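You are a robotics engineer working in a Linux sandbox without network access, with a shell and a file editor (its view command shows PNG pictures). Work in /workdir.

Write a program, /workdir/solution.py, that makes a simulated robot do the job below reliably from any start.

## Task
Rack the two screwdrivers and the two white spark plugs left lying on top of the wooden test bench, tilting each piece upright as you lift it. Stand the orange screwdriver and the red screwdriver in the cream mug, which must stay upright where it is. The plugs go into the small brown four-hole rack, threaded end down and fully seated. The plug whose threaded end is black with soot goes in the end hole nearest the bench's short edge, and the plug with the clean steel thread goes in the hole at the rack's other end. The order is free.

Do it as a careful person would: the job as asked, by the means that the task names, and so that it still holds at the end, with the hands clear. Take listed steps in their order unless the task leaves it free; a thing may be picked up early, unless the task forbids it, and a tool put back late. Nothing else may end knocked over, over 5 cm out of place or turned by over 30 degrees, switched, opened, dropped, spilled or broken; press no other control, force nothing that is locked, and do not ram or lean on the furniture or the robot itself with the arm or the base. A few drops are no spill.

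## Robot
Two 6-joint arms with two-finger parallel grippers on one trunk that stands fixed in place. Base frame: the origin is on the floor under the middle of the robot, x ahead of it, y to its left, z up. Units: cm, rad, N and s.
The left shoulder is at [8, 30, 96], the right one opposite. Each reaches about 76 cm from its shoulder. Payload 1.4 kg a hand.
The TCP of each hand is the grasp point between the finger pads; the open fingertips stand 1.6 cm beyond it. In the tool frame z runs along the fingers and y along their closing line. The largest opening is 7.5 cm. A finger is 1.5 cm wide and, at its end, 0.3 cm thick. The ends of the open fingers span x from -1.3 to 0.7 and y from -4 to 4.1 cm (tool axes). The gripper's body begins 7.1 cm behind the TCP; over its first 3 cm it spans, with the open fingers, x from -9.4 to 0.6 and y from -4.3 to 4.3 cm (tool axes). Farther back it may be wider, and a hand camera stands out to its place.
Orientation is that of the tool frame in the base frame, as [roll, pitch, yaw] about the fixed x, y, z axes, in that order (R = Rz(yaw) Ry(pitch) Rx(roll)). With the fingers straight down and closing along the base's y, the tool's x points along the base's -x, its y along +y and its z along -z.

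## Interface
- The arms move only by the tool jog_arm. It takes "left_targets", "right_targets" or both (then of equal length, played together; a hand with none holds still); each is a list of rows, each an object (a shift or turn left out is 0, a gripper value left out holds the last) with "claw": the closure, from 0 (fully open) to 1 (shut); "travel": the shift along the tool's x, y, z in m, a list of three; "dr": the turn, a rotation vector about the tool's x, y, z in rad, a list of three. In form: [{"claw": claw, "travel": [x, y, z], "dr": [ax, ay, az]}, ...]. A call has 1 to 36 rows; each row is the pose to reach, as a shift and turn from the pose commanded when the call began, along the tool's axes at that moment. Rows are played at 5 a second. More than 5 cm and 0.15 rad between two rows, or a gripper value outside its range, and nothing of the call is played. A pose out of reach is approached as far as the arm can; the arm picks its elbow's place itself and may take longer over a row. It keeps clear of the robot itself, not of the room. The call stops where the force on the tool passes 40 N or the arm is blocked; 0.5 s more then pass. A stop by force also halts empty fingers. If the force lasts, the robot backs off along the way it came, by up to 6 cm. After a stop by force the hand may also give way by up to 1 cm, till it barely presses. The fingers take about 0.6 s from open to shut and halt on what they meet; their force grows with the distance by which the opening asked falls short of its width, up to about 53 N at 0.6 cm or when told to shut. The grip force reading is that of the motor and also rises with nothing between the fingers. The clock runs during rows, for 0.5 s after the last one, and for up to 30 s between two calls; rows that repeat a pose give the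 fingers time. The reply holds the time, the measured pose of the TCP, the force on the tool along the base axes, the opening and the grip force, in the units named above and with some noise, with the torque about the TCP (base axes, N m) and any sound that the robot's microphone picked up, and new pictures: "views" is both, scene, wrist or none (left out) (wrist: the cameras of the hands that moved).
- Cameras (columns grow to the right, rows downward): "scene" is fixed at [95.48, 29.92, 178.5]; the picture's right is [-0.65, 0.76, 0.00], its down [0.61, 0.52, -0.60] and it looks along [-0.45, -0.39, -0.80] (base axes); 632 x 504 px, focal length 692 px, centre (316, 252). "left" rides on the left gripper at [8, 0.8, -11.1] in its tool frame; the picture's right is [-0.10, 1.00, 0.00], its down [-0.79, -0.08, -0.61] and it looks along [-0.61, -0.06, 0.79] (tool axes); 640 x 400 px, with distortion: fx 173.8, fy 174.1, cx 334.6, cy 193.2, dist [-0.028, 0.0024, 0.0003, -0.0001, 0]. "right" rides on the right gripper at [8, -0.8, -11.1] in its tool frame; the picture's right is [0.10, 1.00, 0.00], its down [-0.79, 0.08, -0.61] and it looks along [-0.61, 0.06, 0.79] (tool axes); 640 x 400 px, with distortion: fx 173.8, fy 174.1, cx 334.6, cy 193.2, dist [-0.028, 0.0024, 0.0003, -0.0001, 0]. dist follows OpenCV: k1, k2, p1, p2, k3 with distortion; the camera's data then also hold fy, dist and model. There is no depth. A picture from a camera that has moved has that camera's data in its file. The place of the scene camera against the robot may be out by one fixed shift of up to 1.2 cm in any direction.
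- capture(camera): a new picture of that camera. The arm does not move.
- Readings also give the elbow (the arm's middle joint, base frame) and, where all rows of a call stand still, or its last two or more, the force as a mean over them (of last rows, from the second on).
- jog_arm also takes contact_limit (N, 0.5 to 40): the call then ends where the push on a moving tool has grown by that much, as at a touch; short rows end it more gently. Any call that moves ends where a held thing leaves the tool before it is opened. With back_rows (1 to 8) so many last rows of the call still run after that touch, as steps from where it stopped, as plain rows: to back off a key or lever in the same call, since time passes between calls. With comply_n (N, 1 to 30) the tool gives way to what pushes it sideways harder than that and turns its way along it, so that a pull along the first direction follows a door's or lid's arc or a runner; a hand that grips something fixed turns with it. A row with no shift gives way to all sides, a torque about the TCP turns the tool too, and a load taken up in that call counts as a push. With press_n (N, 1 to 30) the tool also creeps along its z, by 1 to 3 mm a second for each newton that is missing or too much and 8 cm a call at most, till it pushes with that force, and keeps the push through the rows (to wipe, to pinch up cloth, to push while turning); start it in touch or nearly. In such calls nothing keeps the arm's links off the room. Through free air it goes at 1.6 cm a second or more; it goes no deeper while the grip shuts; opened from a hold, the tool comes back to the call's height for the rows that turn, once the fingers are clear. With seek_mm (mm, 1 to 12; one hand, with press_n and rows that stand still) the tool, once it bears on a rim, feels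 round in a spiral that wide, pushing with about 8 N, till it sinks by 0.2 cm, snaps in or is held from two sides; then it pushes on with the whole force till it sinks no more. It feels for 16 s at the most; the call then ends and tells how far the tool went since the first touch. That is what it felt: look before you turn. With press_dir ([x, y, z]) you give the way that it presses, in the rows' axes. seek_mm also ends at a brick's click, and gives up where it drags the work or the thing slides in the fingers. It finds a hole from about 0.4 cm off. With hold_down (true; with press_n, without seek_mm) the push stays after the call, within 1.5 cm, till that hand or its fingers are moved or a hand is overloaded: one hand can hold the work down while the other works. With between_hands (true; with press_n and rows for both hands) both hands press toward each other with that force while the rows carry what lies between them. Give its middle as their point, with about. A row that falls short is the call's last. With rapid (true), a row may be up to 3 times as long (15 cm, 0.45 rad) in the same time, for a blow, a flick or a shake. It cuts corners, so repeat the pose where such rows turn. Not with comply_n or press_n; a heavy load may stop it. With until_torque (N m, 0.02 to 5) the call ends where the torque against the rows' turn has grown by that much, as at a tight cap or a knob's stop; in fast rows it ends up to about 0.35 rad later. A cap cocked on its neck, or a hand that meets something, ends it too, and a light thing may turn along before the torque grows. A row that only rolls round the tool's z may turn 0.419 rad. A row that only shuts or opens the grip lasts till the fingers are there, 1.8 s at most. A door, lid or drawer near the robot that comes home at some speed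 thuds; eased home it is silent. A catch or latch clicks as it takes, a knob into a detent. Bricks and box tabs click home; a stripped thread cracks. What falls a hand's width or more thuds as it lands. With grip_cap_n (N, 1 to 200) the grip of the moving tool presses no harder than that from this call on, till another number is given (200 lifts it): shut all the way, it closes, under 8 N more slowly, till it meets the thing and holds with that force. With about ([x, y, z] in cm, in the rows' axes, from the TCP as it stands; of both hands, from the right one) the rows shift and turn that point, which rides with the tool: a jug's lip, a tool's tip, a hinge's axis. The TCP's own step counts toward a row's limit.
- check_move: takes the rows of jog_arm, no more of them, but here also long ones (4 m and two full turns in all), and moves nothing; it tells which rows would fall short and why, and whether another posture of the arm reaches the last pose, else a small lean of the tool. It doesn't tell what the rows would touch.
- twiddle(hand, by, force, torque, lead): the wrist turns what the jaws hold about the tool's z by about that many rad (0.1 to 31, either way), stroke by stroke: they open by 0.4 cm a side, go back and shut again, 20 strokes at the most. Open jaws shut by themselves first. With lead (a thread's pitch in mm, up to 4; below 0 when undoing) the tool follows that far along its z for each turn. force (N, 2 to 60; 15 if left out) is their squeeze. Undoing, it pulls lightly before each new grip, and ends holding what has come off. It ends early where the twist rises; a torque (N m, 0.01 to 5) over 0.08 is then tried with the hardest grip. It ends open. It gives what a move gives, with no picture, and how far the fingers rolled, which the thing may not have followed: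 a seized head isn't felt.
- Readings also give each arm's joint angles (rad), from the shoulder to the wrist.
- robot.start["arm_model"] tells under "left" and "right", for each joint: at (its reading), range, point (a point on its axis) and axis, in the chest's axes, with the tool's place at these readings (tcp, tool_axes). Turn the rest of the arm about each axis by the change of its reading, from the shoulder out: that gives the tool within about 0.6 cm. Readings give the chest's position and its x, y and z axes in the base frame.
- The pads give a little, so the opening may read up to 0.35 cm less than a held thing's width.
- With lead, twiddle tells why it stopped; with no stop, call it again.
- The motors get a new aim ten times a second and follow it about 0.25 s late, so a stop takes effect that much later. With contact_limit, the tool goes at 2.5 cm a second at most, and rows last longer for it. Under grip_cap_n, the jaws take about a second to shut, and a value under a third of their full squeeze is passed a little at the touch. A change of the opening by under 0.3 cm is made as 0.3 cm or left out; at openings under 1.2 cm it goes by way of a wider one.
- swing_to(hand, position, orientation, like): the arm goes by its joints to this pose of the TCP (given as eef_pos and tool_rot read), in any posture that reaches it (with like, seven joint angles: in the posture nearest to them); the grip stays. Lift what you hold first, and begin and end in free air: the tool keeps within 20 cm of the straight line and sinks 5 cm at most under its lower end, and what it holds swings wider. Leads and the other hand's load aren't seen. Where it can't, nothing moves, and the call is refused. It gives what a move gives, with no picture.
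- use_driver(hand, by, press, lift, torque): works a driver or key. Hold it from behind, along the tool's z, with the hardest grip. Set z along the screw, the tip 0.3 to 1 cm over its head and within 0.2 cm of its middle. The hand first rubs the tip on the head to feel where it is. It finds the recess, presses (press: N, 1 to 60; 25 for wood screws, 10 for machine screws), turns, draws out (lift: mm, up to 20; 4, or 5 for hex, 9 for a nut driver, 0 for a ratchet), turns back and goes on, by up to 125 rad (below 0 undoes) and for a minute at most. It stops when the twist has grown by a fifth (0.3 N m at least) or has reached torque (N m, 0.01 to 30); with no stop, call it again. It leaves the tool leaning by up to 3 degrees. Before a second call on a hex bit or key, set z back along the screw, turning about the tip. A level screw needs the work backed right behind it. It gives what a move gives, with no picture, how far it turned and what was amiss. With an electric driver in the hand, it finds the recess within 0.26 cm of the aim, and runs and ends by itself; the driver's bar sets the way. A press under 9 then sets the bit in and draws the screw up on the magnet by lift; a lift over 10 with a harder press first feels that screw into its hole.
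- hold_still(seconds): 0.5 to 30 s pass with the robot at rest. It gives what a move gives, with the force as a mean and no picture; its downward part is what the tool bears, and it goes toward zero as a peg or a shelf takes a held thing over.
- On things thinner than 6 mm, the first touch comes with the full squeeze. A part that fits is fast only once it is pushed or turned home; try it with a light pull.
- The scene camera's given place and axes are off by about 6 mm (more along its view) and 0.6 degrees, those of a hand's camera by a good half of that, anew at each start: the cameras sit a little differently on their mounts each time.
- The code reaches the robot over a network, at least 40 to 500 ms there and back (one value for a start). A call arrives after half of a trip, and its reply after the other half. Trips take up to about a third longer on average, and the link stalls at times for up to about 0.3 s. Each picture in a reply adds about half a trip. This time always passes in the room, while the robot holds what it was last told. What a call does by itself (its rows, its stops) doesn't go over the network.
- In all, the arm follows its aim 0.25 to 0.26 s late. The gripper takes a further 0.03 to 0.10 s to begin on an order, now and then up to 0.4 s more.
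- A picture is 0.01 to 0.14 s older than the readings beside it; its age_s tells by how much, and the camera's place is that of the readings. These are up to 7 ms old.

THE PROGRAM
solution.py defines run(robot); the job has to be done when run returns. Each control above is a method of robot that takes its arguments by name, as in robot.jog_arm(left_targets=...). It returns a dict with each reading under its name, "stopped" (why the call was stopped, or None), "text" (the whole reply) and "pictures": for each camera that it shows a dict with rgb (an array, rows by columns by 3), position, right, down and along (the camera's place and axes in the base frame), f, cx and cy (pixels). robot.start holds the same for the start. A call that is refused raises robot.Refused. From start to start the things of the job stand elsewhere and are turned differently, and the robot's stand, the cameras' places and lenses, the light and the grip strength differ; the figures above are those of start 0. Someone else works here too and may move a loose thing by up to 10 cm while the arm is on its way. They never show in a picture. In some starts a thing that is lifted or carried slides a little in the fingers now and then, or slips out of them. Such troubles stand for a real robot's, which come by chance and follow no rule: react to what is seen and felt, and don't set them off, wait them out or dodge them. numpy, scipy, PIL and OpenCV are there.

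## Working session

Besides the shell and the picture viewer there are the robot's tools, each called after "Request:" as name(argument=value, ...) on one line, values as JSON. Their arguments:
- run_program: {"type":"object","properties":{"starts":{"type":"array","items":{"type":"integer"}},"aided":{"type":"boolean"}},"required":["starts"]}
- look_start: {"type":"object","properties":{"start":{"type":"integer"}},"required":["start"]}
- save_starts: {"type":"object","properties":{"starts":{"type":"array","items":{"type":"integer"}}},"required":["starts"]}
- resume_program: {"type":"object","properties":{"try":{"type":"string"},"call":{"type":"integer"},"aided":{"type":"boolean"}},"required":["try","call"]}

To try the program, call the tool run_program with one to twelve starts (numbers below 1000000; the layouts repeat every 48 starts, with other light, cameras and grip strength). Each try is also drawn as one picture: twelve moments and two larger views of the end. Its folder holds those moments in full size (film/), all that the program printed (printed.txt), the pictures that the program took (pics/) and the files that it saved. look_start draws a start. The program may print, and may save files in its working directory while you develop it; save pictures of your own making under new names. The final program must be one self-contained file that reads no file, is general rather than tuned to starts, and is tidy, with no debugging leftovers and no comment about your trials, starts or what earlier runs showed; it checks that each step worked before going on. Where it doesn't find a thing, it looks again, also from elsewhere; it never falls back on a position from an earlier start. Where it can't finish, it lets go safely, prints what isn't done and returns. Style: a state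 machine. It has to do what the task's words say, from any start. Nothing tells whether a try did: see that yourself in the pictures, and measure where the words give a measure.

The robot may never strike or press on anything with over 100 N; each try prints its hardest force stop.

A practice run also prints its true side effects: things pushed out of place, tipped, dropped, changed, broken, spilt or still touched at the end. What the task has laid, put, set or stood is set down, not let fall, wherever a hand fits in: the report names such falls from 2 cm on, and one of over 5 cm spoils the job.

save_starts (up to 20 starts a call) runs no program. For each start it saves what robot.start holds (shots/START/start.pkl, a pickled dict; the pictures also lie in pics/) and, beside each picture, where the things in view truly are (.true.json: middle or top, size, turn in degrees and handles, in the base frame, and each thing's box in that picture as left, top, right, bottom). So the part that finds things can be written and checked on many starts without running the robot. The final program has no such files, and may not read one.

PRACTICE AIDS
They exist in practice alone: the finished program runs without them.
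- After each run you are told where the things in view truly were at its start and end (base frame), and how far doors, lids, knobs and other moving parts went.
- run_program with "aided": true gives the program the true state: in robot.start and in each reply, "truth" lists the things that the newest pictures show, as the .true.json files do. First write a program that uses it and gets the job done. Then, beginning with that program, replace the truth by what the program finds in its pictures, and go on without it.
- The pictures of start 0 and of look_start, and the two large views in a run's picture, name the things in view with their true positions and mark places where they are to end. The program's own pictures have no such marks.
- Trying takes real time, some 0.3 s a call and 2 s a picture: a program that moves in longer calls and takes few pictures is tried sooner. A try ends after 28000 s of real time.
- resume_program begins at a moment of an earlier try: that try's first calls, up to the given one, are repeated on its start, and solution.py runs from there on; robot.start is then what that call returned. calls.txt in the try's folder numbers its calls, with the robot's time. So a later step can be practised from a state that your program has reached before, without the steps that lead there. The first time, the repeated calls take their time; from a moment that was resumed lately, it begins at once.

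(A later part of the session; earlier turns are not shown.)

```bash
cd /workdir; ls runs/022_start90; cat runs/022_start90/printed.txt | tail -20; grep -v '^N [012] ' runs/022_start90/notes.txt | head -150
```

```text
calls.txt
film
film.png
log.pkl
notes.txt
pics
printed.txt
snap
solution.py
Not done: orange screwdriver
0 STATE clear None right
3 STATE survey None right
28 matches [5 5]
28 rack [49.32 16.97 89.6 ] [0.81 0.03 0.09 0.05 0.03]
28 mug [ 80.15 -11.61  95.5 ] [0.61 0.61 0.62]
28 1 [[[40.70 -6.20 87.30] 0.95] [[64.40 -7.30 87.30] 0.46] [[64.40 -7.20 87.30] 0.46] [[64.40 -7.20 87.30] 0.46] [[40.70 -6.20 87.30] 0.94] [[64.40 -7.20 87.30] 0.46] [[64.40 -7.30 87.30] 0.46] [[64.40 -7.20 87.30] 0.46] [[40.70 -6.20 87.30] 0.94] [[64.40 -7.20 87.30] 0.46] [[64.40 -7.30 87.30] 0.46] [[64.40 -7.20 87.30] 0.46] [[40.70 -6.20 87.30] 0.94] [[64.40 -7.20 87.30] 0.46] [[40.70 -6.20 87.30] 0.95] [[64.40 -7.20 87.30] 0.46] [[64.40 -7.30 87.30] 0.46] [[64.40 -7.20 87.30] 0.46] [[64.40 -7.30 87.30] 0.46] [[64.40 -7.20 87.30] 0.46] [[40.70 -6.20 87.30] 0.95]]
28 0 [[[48.10 -12.20 87.30] 1.02] [[68.20 -24.80 87.30] 0.47] [[67.80 -25.50 87.30] 0.49] [[68.20 -24.80 87.30] 0.47] [[48.10 -12.20 87.30] 1.03] [[68.20 -24.80 87.30] 0.47] [[67.90 -25.30 87.30] 0.51] [[68.20 -24.80 87.30] 0.47] [[48.10 -12.20 87.30] 1.02] [[68.20 -24.80 87.30] 0.47] [[68.10 -24.90 87.30] 0.50] [[68.20 -24.80 87.30] 0.47] [[48.10 -12.20 87.30] 1.03] [[68.20 -24.80 87.30] 0.47] [[68.10 -24.80 87.30] 0.47] [[68.20 -24.80 87.30] 0.47] [[48.10 -12.20 87.30] 1.02]]
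28 2 [[[44.60 5.00 87.00] 1.04] [[56.50 2.90 87.00] 0.95] [[56.60 -4.40 87.00] 0.65] [[43.80 -4.20 87.00] 0.61] [[56.80 -8.30 87.00] 0.53] [[56.60 -8.40 87.00] 0.53] [[56.60 -4.40 87.00] 0.65] [[43.80 -4.20 87.00] 0.61] [[56.60 -4.30 87.00] 0.64] [[56.60 -4.40 87.00] 0.65] [[44.60 -2.30 87.00] 0.58] [[43.80 -4.20 87.00] 0.61] [[43.80 -4.20 87.00] 0.61] [[56.60 -4.40 87.00] 0.65] [[56.60 -4.30 87.00] 0.64] [[56.60 -4.40 87.00] 0.65] [[43.80 -4.20 87.00] 0.61]]
28 shades [-0.96 -0.22]
28 cpu 20.96 [[ora [40.7 -6.2 87.3] False] [red [ 48.1 -12.2  87.3] False] [cle [56.5  2.9 87. ] False] [soo [44.6  5.  87. ] False]]
28 STATE look None right
29 mug [ 80.17 -11.61  95.5 ] [0.62 0.71]
29 1 [[[40.70 -6.20 87.30] 1.02] [[64.30 -7.90 87.30] 0.49] [[64.40 -7.20 87.30] 0.49] [[64.40 -7.30 87.30] 0.49] [[40.70 -6.20 87.30] 0.87]]
29 0 [[[48.10 -12.30 87.30] 1.35] [[67.90 -25.60 87.30] 0.41] [[68.30 -24.60 87.30] 0.45] [[48.00 -12.40 87.30] 1.20]]
29 2 [[[56.50 2.70 87.00] 1.09] [[44.60 4.90 87.00] 1.14] [[56.60 -5.00 87.00] 0.71] [[43.80 -4.70 87.00] 0.58] [[56.00 -6.80 87.00] 0.72]]
29 shades [-0.96 -0.25]
29 cpu 22.05 [[ora [40.7 -6.2 87.3] False] [red [ 48.1 -12.3  87.3] False] [cle [56.5  2.7 87. ] False] [soo [44.6  4.9 87. ] False]]
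29 STATE choose None right
29 grasp orange screwdriver right 11.08 [0.81 0.   0.59] [-0.44 -0.   10.67] 5.20
29 STATE approach orange screwdriver right
32 bench [0.70 22.62] [-0.05 -0.04  0.13] [ 0.22 -0.07 -0.01]
32 mug [ 80.17 -11.61  95.5 ] [0.62 0.62 0.72]
32 1 [[[40.70 -6.20 87.30] 1.04] [[64.50 -7.90 87.30] 0.46] [[64.50 -7.30 87.30] 0.48] [[64.50 -7.90 87.30] 0.46] [[40.70 -6.20 87.30] 0.87] [[64.50 -7.90 87.30] 0.46] [[40.50 -6.00 87.30] 0.85] [[64.50 -7.90 87.30] 0.46] [[64.50 -7.90 87.30] 0.46]]
32 cpu 25.29 [[ora [40.7 -6.2 87.3] False] [red [ 48.1 -12.3  87.3] False] [cle [56.5  2.7 87. ] False] [soo [44.6  4.9 87. ] False]]
34 bench [0.68 15.76] [-0.2   0.03 -0.29] [ 0.11 -0.14 -0.06]
34 mug [ 80.17 -11.59  95.5 ] [0.62 0.62 0.72]
34 1 [[[40.80 -6.20 87.30] 1.04] [[64.60 -7.80 87.30] 0.45] [[64.50 -7.20 87.30] 0.47] [[64.60 -7.80 87.30] 0.45] [[40.20 -6.10 87.30] 0.85] [[64.60 -7.80 87.30] 0.46] [[42.50 -6.30 87.30] 0.74] [[64.50 -7.80 87.30] 0.46] [[64.70 -7.80 87.30] 0.46]]
34 cpu 27.06 [[ora [40.8 -6.2 87.3] False] [red [ 48.1 -12.3  87.3] False] [cle [56.5  2.7 87. ] False] [soo [44.6  4.9 87. ] False]]
34 STATE grip orange screwdriver right
36 settle [-0.11 -0.02 -0.11]
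37 width 2.93
39 bench [0.68 15.66] [0.01 0.01 0.04] [ 0.01  0.09 -0.06]
39 held [ 0.03 -0.17 -0.06] 0.18
39 mug [ 80.17 -11.61  95.5 ] [0.62 0.07 0.72]
39 cpu 27.95 [[ora [40.7 -6.2 91.6] False] [red [ 48.1 -12.3  87.3] False] [cle [56.5  2.7 87. ] False] [soo [44.6  4.9 87. ] False]]
39 STATE carry orange screwdriver right
39 setdown False 10.92 [37.   -4.11 87.4 ] [ 0.5  -0.87  0.  ]
40 STATE align orange screwdriver right
41 bench [0.67 16.50] [ 0.23  0.08 -0.33] [ 0.2  -0.08 -0.06]
41 held [-0.1  -0.16 -0.12] 0.22
41 mug [ 80.17 -11.6   95.5 ] [0.61 0.62 0.71]
41 cpu 29.73 [[ora [37.1 -4.1 93.8] False] [red [ 48.1 -12.3  87.3] False] [cle [56.5  2.7 87. ] False] [soo [44.6  4.9 87. ] False]]
41 off [0.11 0.01 1.86]
42 settle [ 0.02 -0.03 -0.13]
43 bench [0.66 16.29] [ 0.07 -0.08 -0.06] [ 0.1  -0.06  0.02]
43 held [-0.16 -0.15 -0.14] 0.26
43 mug [ 80.17 -11.62  95.5 ] [0.61 0.11 0.71]
43 cpu 30.60 [[ora [37.  -4.1 92. ] False] [red [ 48.1 -12.3  87.3] False] [cle [56.5  2.7 87. ] False] [soo [44.6  4.9 87. ] False]]
43 off [0.05 0.01 0.14]
43 STATE lower orange screwdriver right
44 sunk [0.   0.   3.15] [ 0.11 -0.02 -0.04]
45 sunk [0.   0.   1.57] [-0.11 -0.06 -0.33]
46 sunk [0. 0. 0.] [0.27 0.11 0.18]
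47 sunk [0. 0. 0.] [-0.12  0.04  0.02]
47 short [-0.12  0.04  0.02]
47 STATE release orange screwdriver right
51 bench [0.60 15.47] [ 0.07 -0.06 -0.11] [ 0.09 -0.03 -0.04]
51 mug [ 80.17 -11.62  95.5 ] [0.61 0.11 0.71]
51 1 [[[36.60 -4.00 87.30] 1.33] [[48.50 -24.60 87.30] 0.42] [[48.50 -24.60 87.30] 0.42] [[36.60 -4.00 87.30] 1.18] [[48.60 -24.90 87.30] 0.43] [[37.10 -4.90 87.30] 0.94] [[48.60 -24.90 87.30] 0.43]]
51 cpu 32.32 [[ora [36.6 -4.  87.3] False] [red [ 48.1 -12.3  87.3] False] [cle [56.5  2.7 87. ] False] [soo [44.6  4.9 87. ] False]]
51 STATE look orange screwdriver right
54 mug [ 80.17 -11.61  95.5 ] [0.62 0.72]
54 1 [[[36.60 -4.10 87.30] 1.50] [[48.60 -24.70 87.30] 0.46] [[49.10 -24.40 87.30] 0.46] [[48.60 -24.70 87.30] 0.46] [[36.50 -4.10 87.30] 1.35]]
54 0 [[[48.10 -12.30 87.30] 1.38] [[68.00 -25.20 87.30] 0.42] [[68.20 -24.80 87.30] 0.44] [[48.00 -12.30 87.30] 1.23]]
54 2 [[[56.50 2.80 87.00] 1.05] [[44.60 4.90 87.00] 1.16] [[41.70 -11.40 87.00] 0.54] [[43.80 -4.70 87.00] 0.60] [[56.10 -6.10 87.00] 0.64] [[37.20 -2.80 87.00] 0.46]]
54 shades [-0.97 -0.25]
54 cpu 33.14 [[ora [36.6 -4.1 87.3] False] [red [ 48.1 -12.3  87.3] False] [cle [56.5  2.8 87. ] False] [soo [44.6  4.9 87. ] False]]
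54 STATE choose orange screwdriver right
54 grasp orange screwdriver right 1.94 [ 1.   -0.   -0.03] [-0.48  0.   13.24] 5.20
54 STATE approach orange screwdriver right
57 bench [0.63 24.06] [ 0.13  0.01 -0.19] [ 0.03 -0.03  0.14]
57 mug [ 80.15 -11.61  95.5 ] [0.62 0.62 0.71]
57 1 [[[36.80 -4.10 87.30] 1.26] [[48.80 -24.60 87.30] 0.47] [[36.80 -4.10 87.30] 1.09] [[48.80 -24.60 87.30] 0.47] [[48.80 -24.50 87.30] 0.48] [[48.80 -24.50 87.30] 0.48] [[36.80 -4.10 87.30] 1.10] [[48.80 -24.50 87.30] 0.48] [[48.60 -24.60 87.30] 0.54]]
57 cpu 35.88 [[ora [36.8 -4.1 87.3] False] [red [ 48.1 -12.3  87.3] False] [cle [56.5  2.8 87. ] False] [soo [44.6  4.9 87. ] False]]
59 bench [0.63 19.08] [ 0.12 -0.13  0.03] [0.06 0.02 0.07]
59 mug [ 80.15 -11.61  95.5 ] [0.61 0.61 0.71]
59 1 [[[36.70 -4.00 87.30] 1.31] [[48.40 -24.80 87.30] 0.45] [[36.70 -4.00 87.30] 1.16] [[48.40 -24.80 87.30] 0.45] [[48.70 -24.20 87.30] 0.46] [[48.70 -24.20 87.30] 0.46] [[48.40 -24.80 87.30] 0.43] [[48.50 -24.80 87.30] 0.44] [[37.70 -5.60 87.30] 0.88]]
59 cpu 37.02 [[ora [36.7 -4.  87.3] False] [red [ 48.1 -12.3  87.3] False] [cle [56.5  2.8 87. ] False] [soo [44.6  4.9 87. ] False]]
59 STATE grip orange screwdriver right
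60 settle [-0.02  0.03  0.06]
61 width 2.89
63 bench [0.64 19.92] [-0.05  0.1  -0.05] [ 0.03 -0.05 -0.09]
63 held [-0.01 -0.07 -0.06] 0.21
63 mug [ 80.16 -11.61  95.5 ] [0.62 0.62 0.72]
63 cpu 38.01 [[ora [36.7 -4.1 91.8] False] [red [ 48.1 -12.3  87.3] False] [cle [56.5  2.8 87. ] False] [soo [44.6  4.9 87. ] False]]
63 STATE carry orange screwdriver right
63 setdown True 2.81 [80.76 -9.36 87.3 ] [-0.11 -0.41  0.91]
64 STATE align orange screwdriver right
65 bench None [-0.05  0.1  -0.05] [ 0.03 -0.05 -0.09]
65 held [ 0.19  0.05 -0.02] 0.21
65 mug [ 80.17 -11.6   95.5 ] [0.58 0.00 0.69]
65 cpu 39.07 [[ora [ 79.4 -13.5 100.4] False] [red [ 48.1 -12.3  87.3] False] [cle [56.5  2.8 87. ] False] [soo [44.6  4.9 87. ] False]]
65 off [-0.26  0.13  3.51]
66 settle [ 0.1  -0.05 -0.03]
67 bench None [-0.05  0.1  -0.05] [ 0.03 -0.05 -0.09]
67 held [ 0.28  0.11 -0.  ] 0.30
67 mug [ 80.17 -11.61  95.5 ] [0.59 0.17 0.69]
67 cpu 40.11 [[ora [ 79.5 -13.6  96.9] False] [red [ 48.1 -12.3  87.3] False] [cle [56.5  2.8 87. ] False] [soo [44.6  4.9 87. ] False]]
67 off [-0.09  0.06  0.08]
67 STATE lower orange screwdriver right
68 sunk [-0.81 -3.01  6.69] [-0.1   0.03  0.11]
69 sunk [-0.4  -1.51  3.35] [ 0.19 -0.07  0.32]
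70 sunk [-0. -0.  0.] [-0.08  0.13 -0.12]
70 short [-0.08  0.13 -0.12]
70 STATE release orange screwdriver right
74 bench [0.36 0.70] [-0.05  0.1  -0.05] [ 0.03 -0.05 -0.09]
74 mug [ 80.22 -11.54  95.5 ] [0.62 0.60 0.68]
74 1 [[[80.80 -8.80 87.00] 0.93] [[79.30 -15.10 88.00] 0.61] [[79.30 -15.70 87.30] 0.52] [[79.20 -18.80 87.30] 0.61] [[74.90 -39.30 87.30] 0.44] [[80.50 -8.60 86.90] 0.41]]
74 cpu 42.00 [[ora [80.8 -8.8 87. ] True] [red [ 48.1 -12.3  87.3] False] [cle [56.5  2.8 87. ] False] [soo [44.6  4.9 87. ] False]]
74 STATE look orange screwdriver right
77 mug [ 80.22 -11.55  95.5 ] [0.63 0.69]
77 1 [[[81.00 -8.60 87.10] 0.97] [[79.40 -14.10 87.30] 0.79] [[79.70 -16.00 87.30] 0.45] [[74.80 -36.80 87.30] 0.45] [[79.20 -18.90 87.30] 0.79] [[74.90 -39.40 87.30] 0.47]]
77 0 [[[48.10 -12.30 87.30] 1.37] [[67.60 -25.90 87.30] 0.43] [[68.30 -24.70 87.30] 0.44] [[48.00 -12.30 87.30] 1.23]]
77 2 [[[56.50 2.80 87.00] 1.06] [[44.60 5.00 87.00] 1.16] [[56.60 -5.00 87.00] 0.66] [[43.80 -4.70 87.00] 0.60] [[56.20 -6.10 87.00] 0.63]]
77 shades [-0.97 -0.25]
77 cpu 43.13 [[ora [81.  -8.6 87.1] True] [red [ 48.1 -12.3  87.3] False] [cle [56.5  2.8 87. ] False] [soo [44.6  5.  87. ] False]]
77 STATE choose orange screwdriver right
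77 grasp red screwdriver right 19.97 [ 0.81 -0.    0.59] [-0.44  0.   10.67] 5.20
77 STATE approach red screwdriver right
80 bench [0.65 21.49] [ 0.18  0.03 -0.01] [ 0.03 -0.01  0.1 ]
80 mug [ 80.21 -11.58  95.5 ] [0.62 0.58 0.72]
80 0 [[[48.10 -12.10 87.30] 1.19] [[68.30 -25.00 87.30] 0.42] [[68.40 -24.90 87.30] 0.43] [[68.40 -25.00 87.30] 0.42] [[48.10 -12.10 87.30] 1.03] [[68.40 -25.00 87.30] 0.42] [[67.30 -24.20 87.30] 0.42] [[68.00 -24.80 87.30] 0.45] [[48.10 -12.20 87.30] 1.02]]
80 cpu 46.47 [[ora [81.  -8.6 87.1] True] [red [ 48.1 -12.1  87.3] False] [cle [56.5  2.8 87. ] False] [soo [44.6  5.  87. ] False]]
82 bench [0.59 16.45] [-0.06  0.08 -0.03] [ 0.09 -0.06  0.03]
82 mug [ 80.22 -11.57  95.5 ] [0.62 0.61 0.72]
82 0 [[[48.10 -12.20 87.30] 1.21] [[68.50 -24.90 87.30] 0.45] [[68.10 -24.70 87.30] 0.45] [[68.50 -24.90 87.30] 0.45] [[48.10 -12.20 87.30] 1.08] [[68.30 -24.80 87.30] 0.43] [[68.10 -24.70 87.30] 0.44] [[68.10 -24.70 87.30] 0.44] [[48.10 -12.20 87.30] 1.00]]
82 cpu 48.17 [[ora [81.  -8.6 87.1] True] [red [ 48.1 -12.2  87.3] False] [cle [56.5  2.8 87. ] False] [soo [44.6  5.  87. ] False]]
82 STATE grip red screwdriver right
83 settle [0.16 0.05 0.16]
84 settle [-0.09 -0.02 -0.27]
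85 settle [-0.06 -0.02  0.11]
86 width 2.89
88 bench [0.63 17.04] [-0.03  0.16  0.12] [-0.05  0.09 -0.06]
88 held [-0.03  0.03  0.05] 0.27
88 mug [ 80.21 -11.57  95.5 ] [0.62 0.08 0.72]
88 cpu 49.05 [[ora [81.  -8.6 87.1] True] [red [ 48.1 -12.2  91.7] False] [cle [56.5  2.8 87. ] False] [soo [44.6  5.  87. ] False]]
88 STATE carry red screwdriver right
88 setdown False 19.74 [37.   -1.61 87.41] [ 0.5  -0.87  0.  ]
89 STATE align red screwdriver right
90 bench [0.68 20.11] [-0.07  0.06 -0.16] [ 0.09 -0.06 -0.15]
90 held [-0.05  0.02  0.03] 0.11
90 mug [ 80.21 -11.58  95.5 ] [0.62 0.17 0.71]
90 cpu 50.27 [[ora [81.  -8.6 87.1] True] [red [37.1 -1.5 93.8] False] [cle [56.5  2.8 87. ] False] [soo [44.6  5.  87. ] False]]
90 off [0.1  0.09 1.94]
91 settle [0.13 0.14 0.15]
92 bench [0.64 15.58] [ 0.04 -0.1   0.03] [ 0.03 -0.01  0.03]
92 held [-0.19 -0.02 -0.05] 0.19
92 mug [ 80.22 -11.55  95.5 ] [0.62 0.08 0.72]
92 cpu 51.02 [[ora [81.  -8.6 87.1] True] [red [36.9 -1.7 91.8] False] [cle [56.5  2.8 87. ] False] [soo [44.6  5.  87. ] False]]
92 off [-0.1  -0.13 -0.11]
```

```bash
cd /workdir; grep -n -E '^[0-9]+ (STATE|cpu)' runs/022_start90/notes.txt | awk 'NR>52' | cut -c1-190 | tail -90
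```

```text
174:105 cpu 55.22 [[ora [81.  -8.4 87.3] True] [red [37.  -1.7 87.3] False] [cle [56.6  2.8 87. ] False] [soo [44.6  4.9 87. ] False]]
178:107 cpu 56.83 [[ora [81.  -8.4 87.3] True] [red [37.  -1.6 87.3] False] [cle [56.6  2.8 87. ] False] [soo [44.6  4.9 87. ] False]]
179:107 STATE grip red screwdriver right
186:112 cpu 57.53 [[ora [81.  -8.4 87.3] True] [red [37.  -1.6 91.6] False] [cle [56.6  2.8 87. ] False] [soo [44.6  4.9 87. ] False]]
187:112 STATE carry red screwdriver right
189:113 STATE align red screwdriver right
193:114 cpu 58.56 [[ora [81.  -8.4 87.3] True] [red [ 80.5 -13.1 100. ] False] [cle [56.6  2.8 87. ] False] [soo [44.6  4.9 87. ] False]]
199:116 cpu 59.55 [[ora [81.  -8.4 87.3] True] [red [ 80.8 -13.3  96.5] False] [cle [56.6  2.8 87. ] False] [soo [44.6  4.9 87. ] False]]
201:116 STATE lower red screwdriver right
208:121 STATE release red screwdriver right
212:125 cpu 60.87 [[ora [81.  -8.4 87.3] True] [red [ 82.5 -10.3  87.4] True] [cle [56.6  2.8 87. ] False] [soo [44.6  4.9 87. ] False]]
213:125 STATE look red screwdriver right
219:128 cpu 62.17 [[ora [ 78.7 -18.7  87.3] False] [red [ 82.4 -10.1  87.4] True] [cle [56.6  2.8 87. ] False] [soo [44.6  5.  87. ] False]]
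220:128 STATE choose red screwdriver right
222:128 STATE approach clean plug right
227:131 cpu 66.63 [[ora [ 78.7 -18.7  87.3] False] [red [ 82.4 -10.1  87.4] True] [cle [56.6  2.8 87. ] False] [soo [44.7  5.  87. ] False]]
232:133 cpu 69.16 [[ora [ 78.7 -18.7  87.3] False] [red [ 82.4 -10.1  87.4] True] [cle [56.6  2.9 87. ] False] [soo [44.6  5.  87. ] False]]
233:133 STATE grip clean plug right
240:138 cpu 69.86 [[ora [ 78.7 -18.7  87.3] False] [red [ 82.4 -10.1  87.4] True] [cle [55.6  2.6 90.9] False] [soo [44.6  5.  87. ] False]]
241:138 STATE carry clean plug right
243:139 STATE align clean plug right
247:140 cpu 71.18 [[ora [ 78.7 -18.7  87.3] False] [red [ 82.4 -10.1  87.4] True] [cle [47.3 10.5 93.9] False] [soo [44.6  5.  87. ] False]]
253:142 cpu 72.16 [[ora [ 78.7 -18.7  87.3] False] [red [ 82.4 -10.1  87.4] True] [cle [47.3 10.7 92. ] False] [soo [44.6  5.  87. ] False]]
255:142 STATE lower clean plug right
260:145 STATE release clean plug right
265:149 cpu 74.80 [[ora [ 78.7 -18.7  87.3] False] [red [ 82.4 -10.1  87.4] True] [cle [47.8 10.4 87. ] False] [soo [44.6  5.  87. ] False]]
266:149 STATE look clean plug right
272:152 cpu 76.12 [[ora [ 78.7 -18.7  87.3] False] [red [ 82.3 -10.   87.5] True] [cle [47.7 10.3 87. ] False] [soo [44.6  5.  87. ] False]]
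273:152 STATE choose clean plug right
275:152 STATE approach clean plug left
280:156 cpu 80.15 [[ora [ 78.7 -18.7  87.3] False] [red [ 82.3 -10.   87.5] True] [cle [47.7 10.2 87. ] False] [soo [44.6  5.  87. ] False]]
285:158 cpu 83.41 [[ora [ 78.7 -18.7  87.3] False] [red [ 82.3 -10.   87.5] True] [cle [47.7 10.3 87. ] False] [soo [44.6  5.  87. ] False]]
286:158 STATE grip clean plug left
293:163 cpu 84.43 [[ora [ 78.7 -18.7  87.3] False] [red [ 82.3 -10.   87.5] True] [cle [47.5 10.5 91.3] False] [soo [44.6  5.  87. ] False]]
294:163 STATE carry clean plug left
296:165 STATE align clean plug left
300:166 cpu 85.55 [[ora [ 78.7 -18.7  87.3] False] [red [ 82.3 -10.   87.5] True] [cle [64.4 16.6 94.3] False] [soo [44.6  5.  87. ] False]]
307:169 cpu 86.49 [[ora [ 78.7 -18.7  87.3] False] [red [ 82.3 -10.   87.5] True] [cle [64.3 16.8 91. ] False] [soo [44.6  5.  87. ] False]]
309:169 STATE lower clean plug left
320:178 STATE release clean plug left
325:182 cpu 89.03 [[ora [ 78.7 -18.7  87.3] False] [red [ 82.3 -10.   87.5] True] [cle [64.3 16.8 87.2] True] [soo [44.6  5.  87. ] False]]
326:182 STATE look clean plug left
332:185 cpu 90.01 [[ora [ 78.7 -18.7  87.3] False] [red [ 82.3 -10.   87.4] True] [cle [64.3 16.8 87.2] True] [soo [44.6  5.  87. ] False]]
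333:185 STATE choose clean plug left
335:185 STATE approach sooty plug right
340:188 cpu 94.92 [[ora [ 78.7 -18.7  87.3] False] [red [ 82.3 -10.   87.4] True] [cle [64.3 16.8 87.2] True] [soo [44.7  5.  87. ] False]]
345:190 cpu 97.36 [[ora [ 78.7 -18.7  87.3] False] [red [ 82.3 -10.   87.4] True] [cle [64.3 16.8 87.2] True] [soo [44.6  5.  87. ] False]]
346:190 STATE grip sooty plug right
353:195 cpu 98.26 [[ora [ 78.7 -18.7  87.3] False] [red [ 82.3 -10.   87.4] True] [cle [64.3 16.8 87.2] True] [soo [44.7  5.  91.6] False]]
354:195 STATE carry sooty plug right
356:196 STATE align sooty plug right
360:197 cpu 99.94 [[ora [ 78.7 -18.7  87.3] False] [red [ 82.3 -10.   87.4] True] [cle [64.3 16.8 87.2] True] [soo [43.2 -9.7 93.6] False]]
366:199 cpu 100.80 [[ora [ 78.7 -18.7  87.3] False] [red [ 82.3 -10.   87.4] True] [cle [64.3 16.8 87.2] True] [soo [43.1 -9.6 91.3] False]]
368:199 STATE lower sooty plug right
373:202 STATE release sooty plug right
378:206 cpu 103.75 [[ora [ 78.7 -18.7  87.3] False] [red [ 82.3 -10.   87.4] True] [cle [64.4 16.8 87.2] True] [soo [42.8 -9.6 87. ] False]]
379:206 STATE look sooty plug right
385:209 cpu 105.15 [[ora [ 78.7 -18.7  87.3] False] [red [ 82.2 -10.   87.4] True] [cle [64.3 16.8 87.2] True] [soo [42.7 -9.7 87. ] False]]
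386:209 STATE choose sooty plug right
388:209 STATE approach sooty plug right
393:212 cpu 108.92 [[ora [ 78.7 -18.7  87.3] False] [red [ 82.2 -10.   87.4] True] [cle [64.3 16.7 87.2] True] [soo [42.8 -9.5 87. ] False]]
398:214 cpu 111.67 [[ora [ 78.7 -18.7  87.3] False] [red [ 82.2 -10.   87.4] True] [cle [64.3 16.8 87.2] True] [soo [42.8 -9.6 87. ] False]]
399:214 STATE grip sooty plug right
405:218 cpu 112.66 [[ora [ 78.7 -18.7  87.3] False] [red [ 82.2 -10.   87.4] True] [cle [64.3 16.8 87.2] True] [soo [42.7 -9.5 91.6] False]]
406:218 STATE carry sooty plug right
408:220 STATE align sooty plug right
412:221 cpu 113.74 [[ora [ 78.7 -18.7  87.3] False] [red [ 82.2 -10.   87.4] True] [cle [64.3 16.8 87.2] True] [soo [49.5 17.2 93.9] False]]
418:223 cpu 114.68 [[ora [ 78.7 -18.7  87.3] False] [red [ 82.2 -10.   87.4] True] [cle [64.3 16.8 87.2] True] [soo [49.4 17.  91.2] False]]
420:223 STATE lower sooty plug right
426:227 STATE release sooty plug right
431:231 cpu 117.19 [[ora [ 78.7 -18.7  87.3] False] [red [ 82.2 -10.   87.4] True] [cle [64.4 16.8 87.2] True] [soo [49.3 16.8 87.2] True]]
432:231 STATE look sooty plug right
438:235 cpu 118.28 [[ora [ 78.7 -18.7  87.3] False] [red [ 82.4 -10.3  87.4] True] [cle [64.3 16.7 87.2] True] [soo [49.3 16.9 87.2] True]]
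439:235 STATE choose sooty plug right
440:235 STATE look sooty plug right
446:236 cpu 120.28 [[ora [ 78.7 -18.7  87.3] False] [red [ 82.3 -10.7  87.3] True] [cle [64.3 16.8 87.2] True] [soo [49.3 16.9 87.2] True]]
447:236 STATE choose sooty plug right
448:236 STATE search sooty plug right
455:238 cpu 123.73 [[ora [ 78.7 -18.7  87.3] False] [red [ 82.3 -11.   87.2] True] [cle [64.3 16.7 87.2] True] [soo [49.3 16.9 87.2] True]]
456:238 STATE look sooty plug right
462:241 cpu 124.76 [[ora [ 78.7 -18.7  87.3] False] [red [ 82.3 -11.2  87.2] True] [cle [64.3 16.7 87.2] True] [soo [49.3 16.9 87.2] True]]
463:241 STATE choose sooty plug right
```

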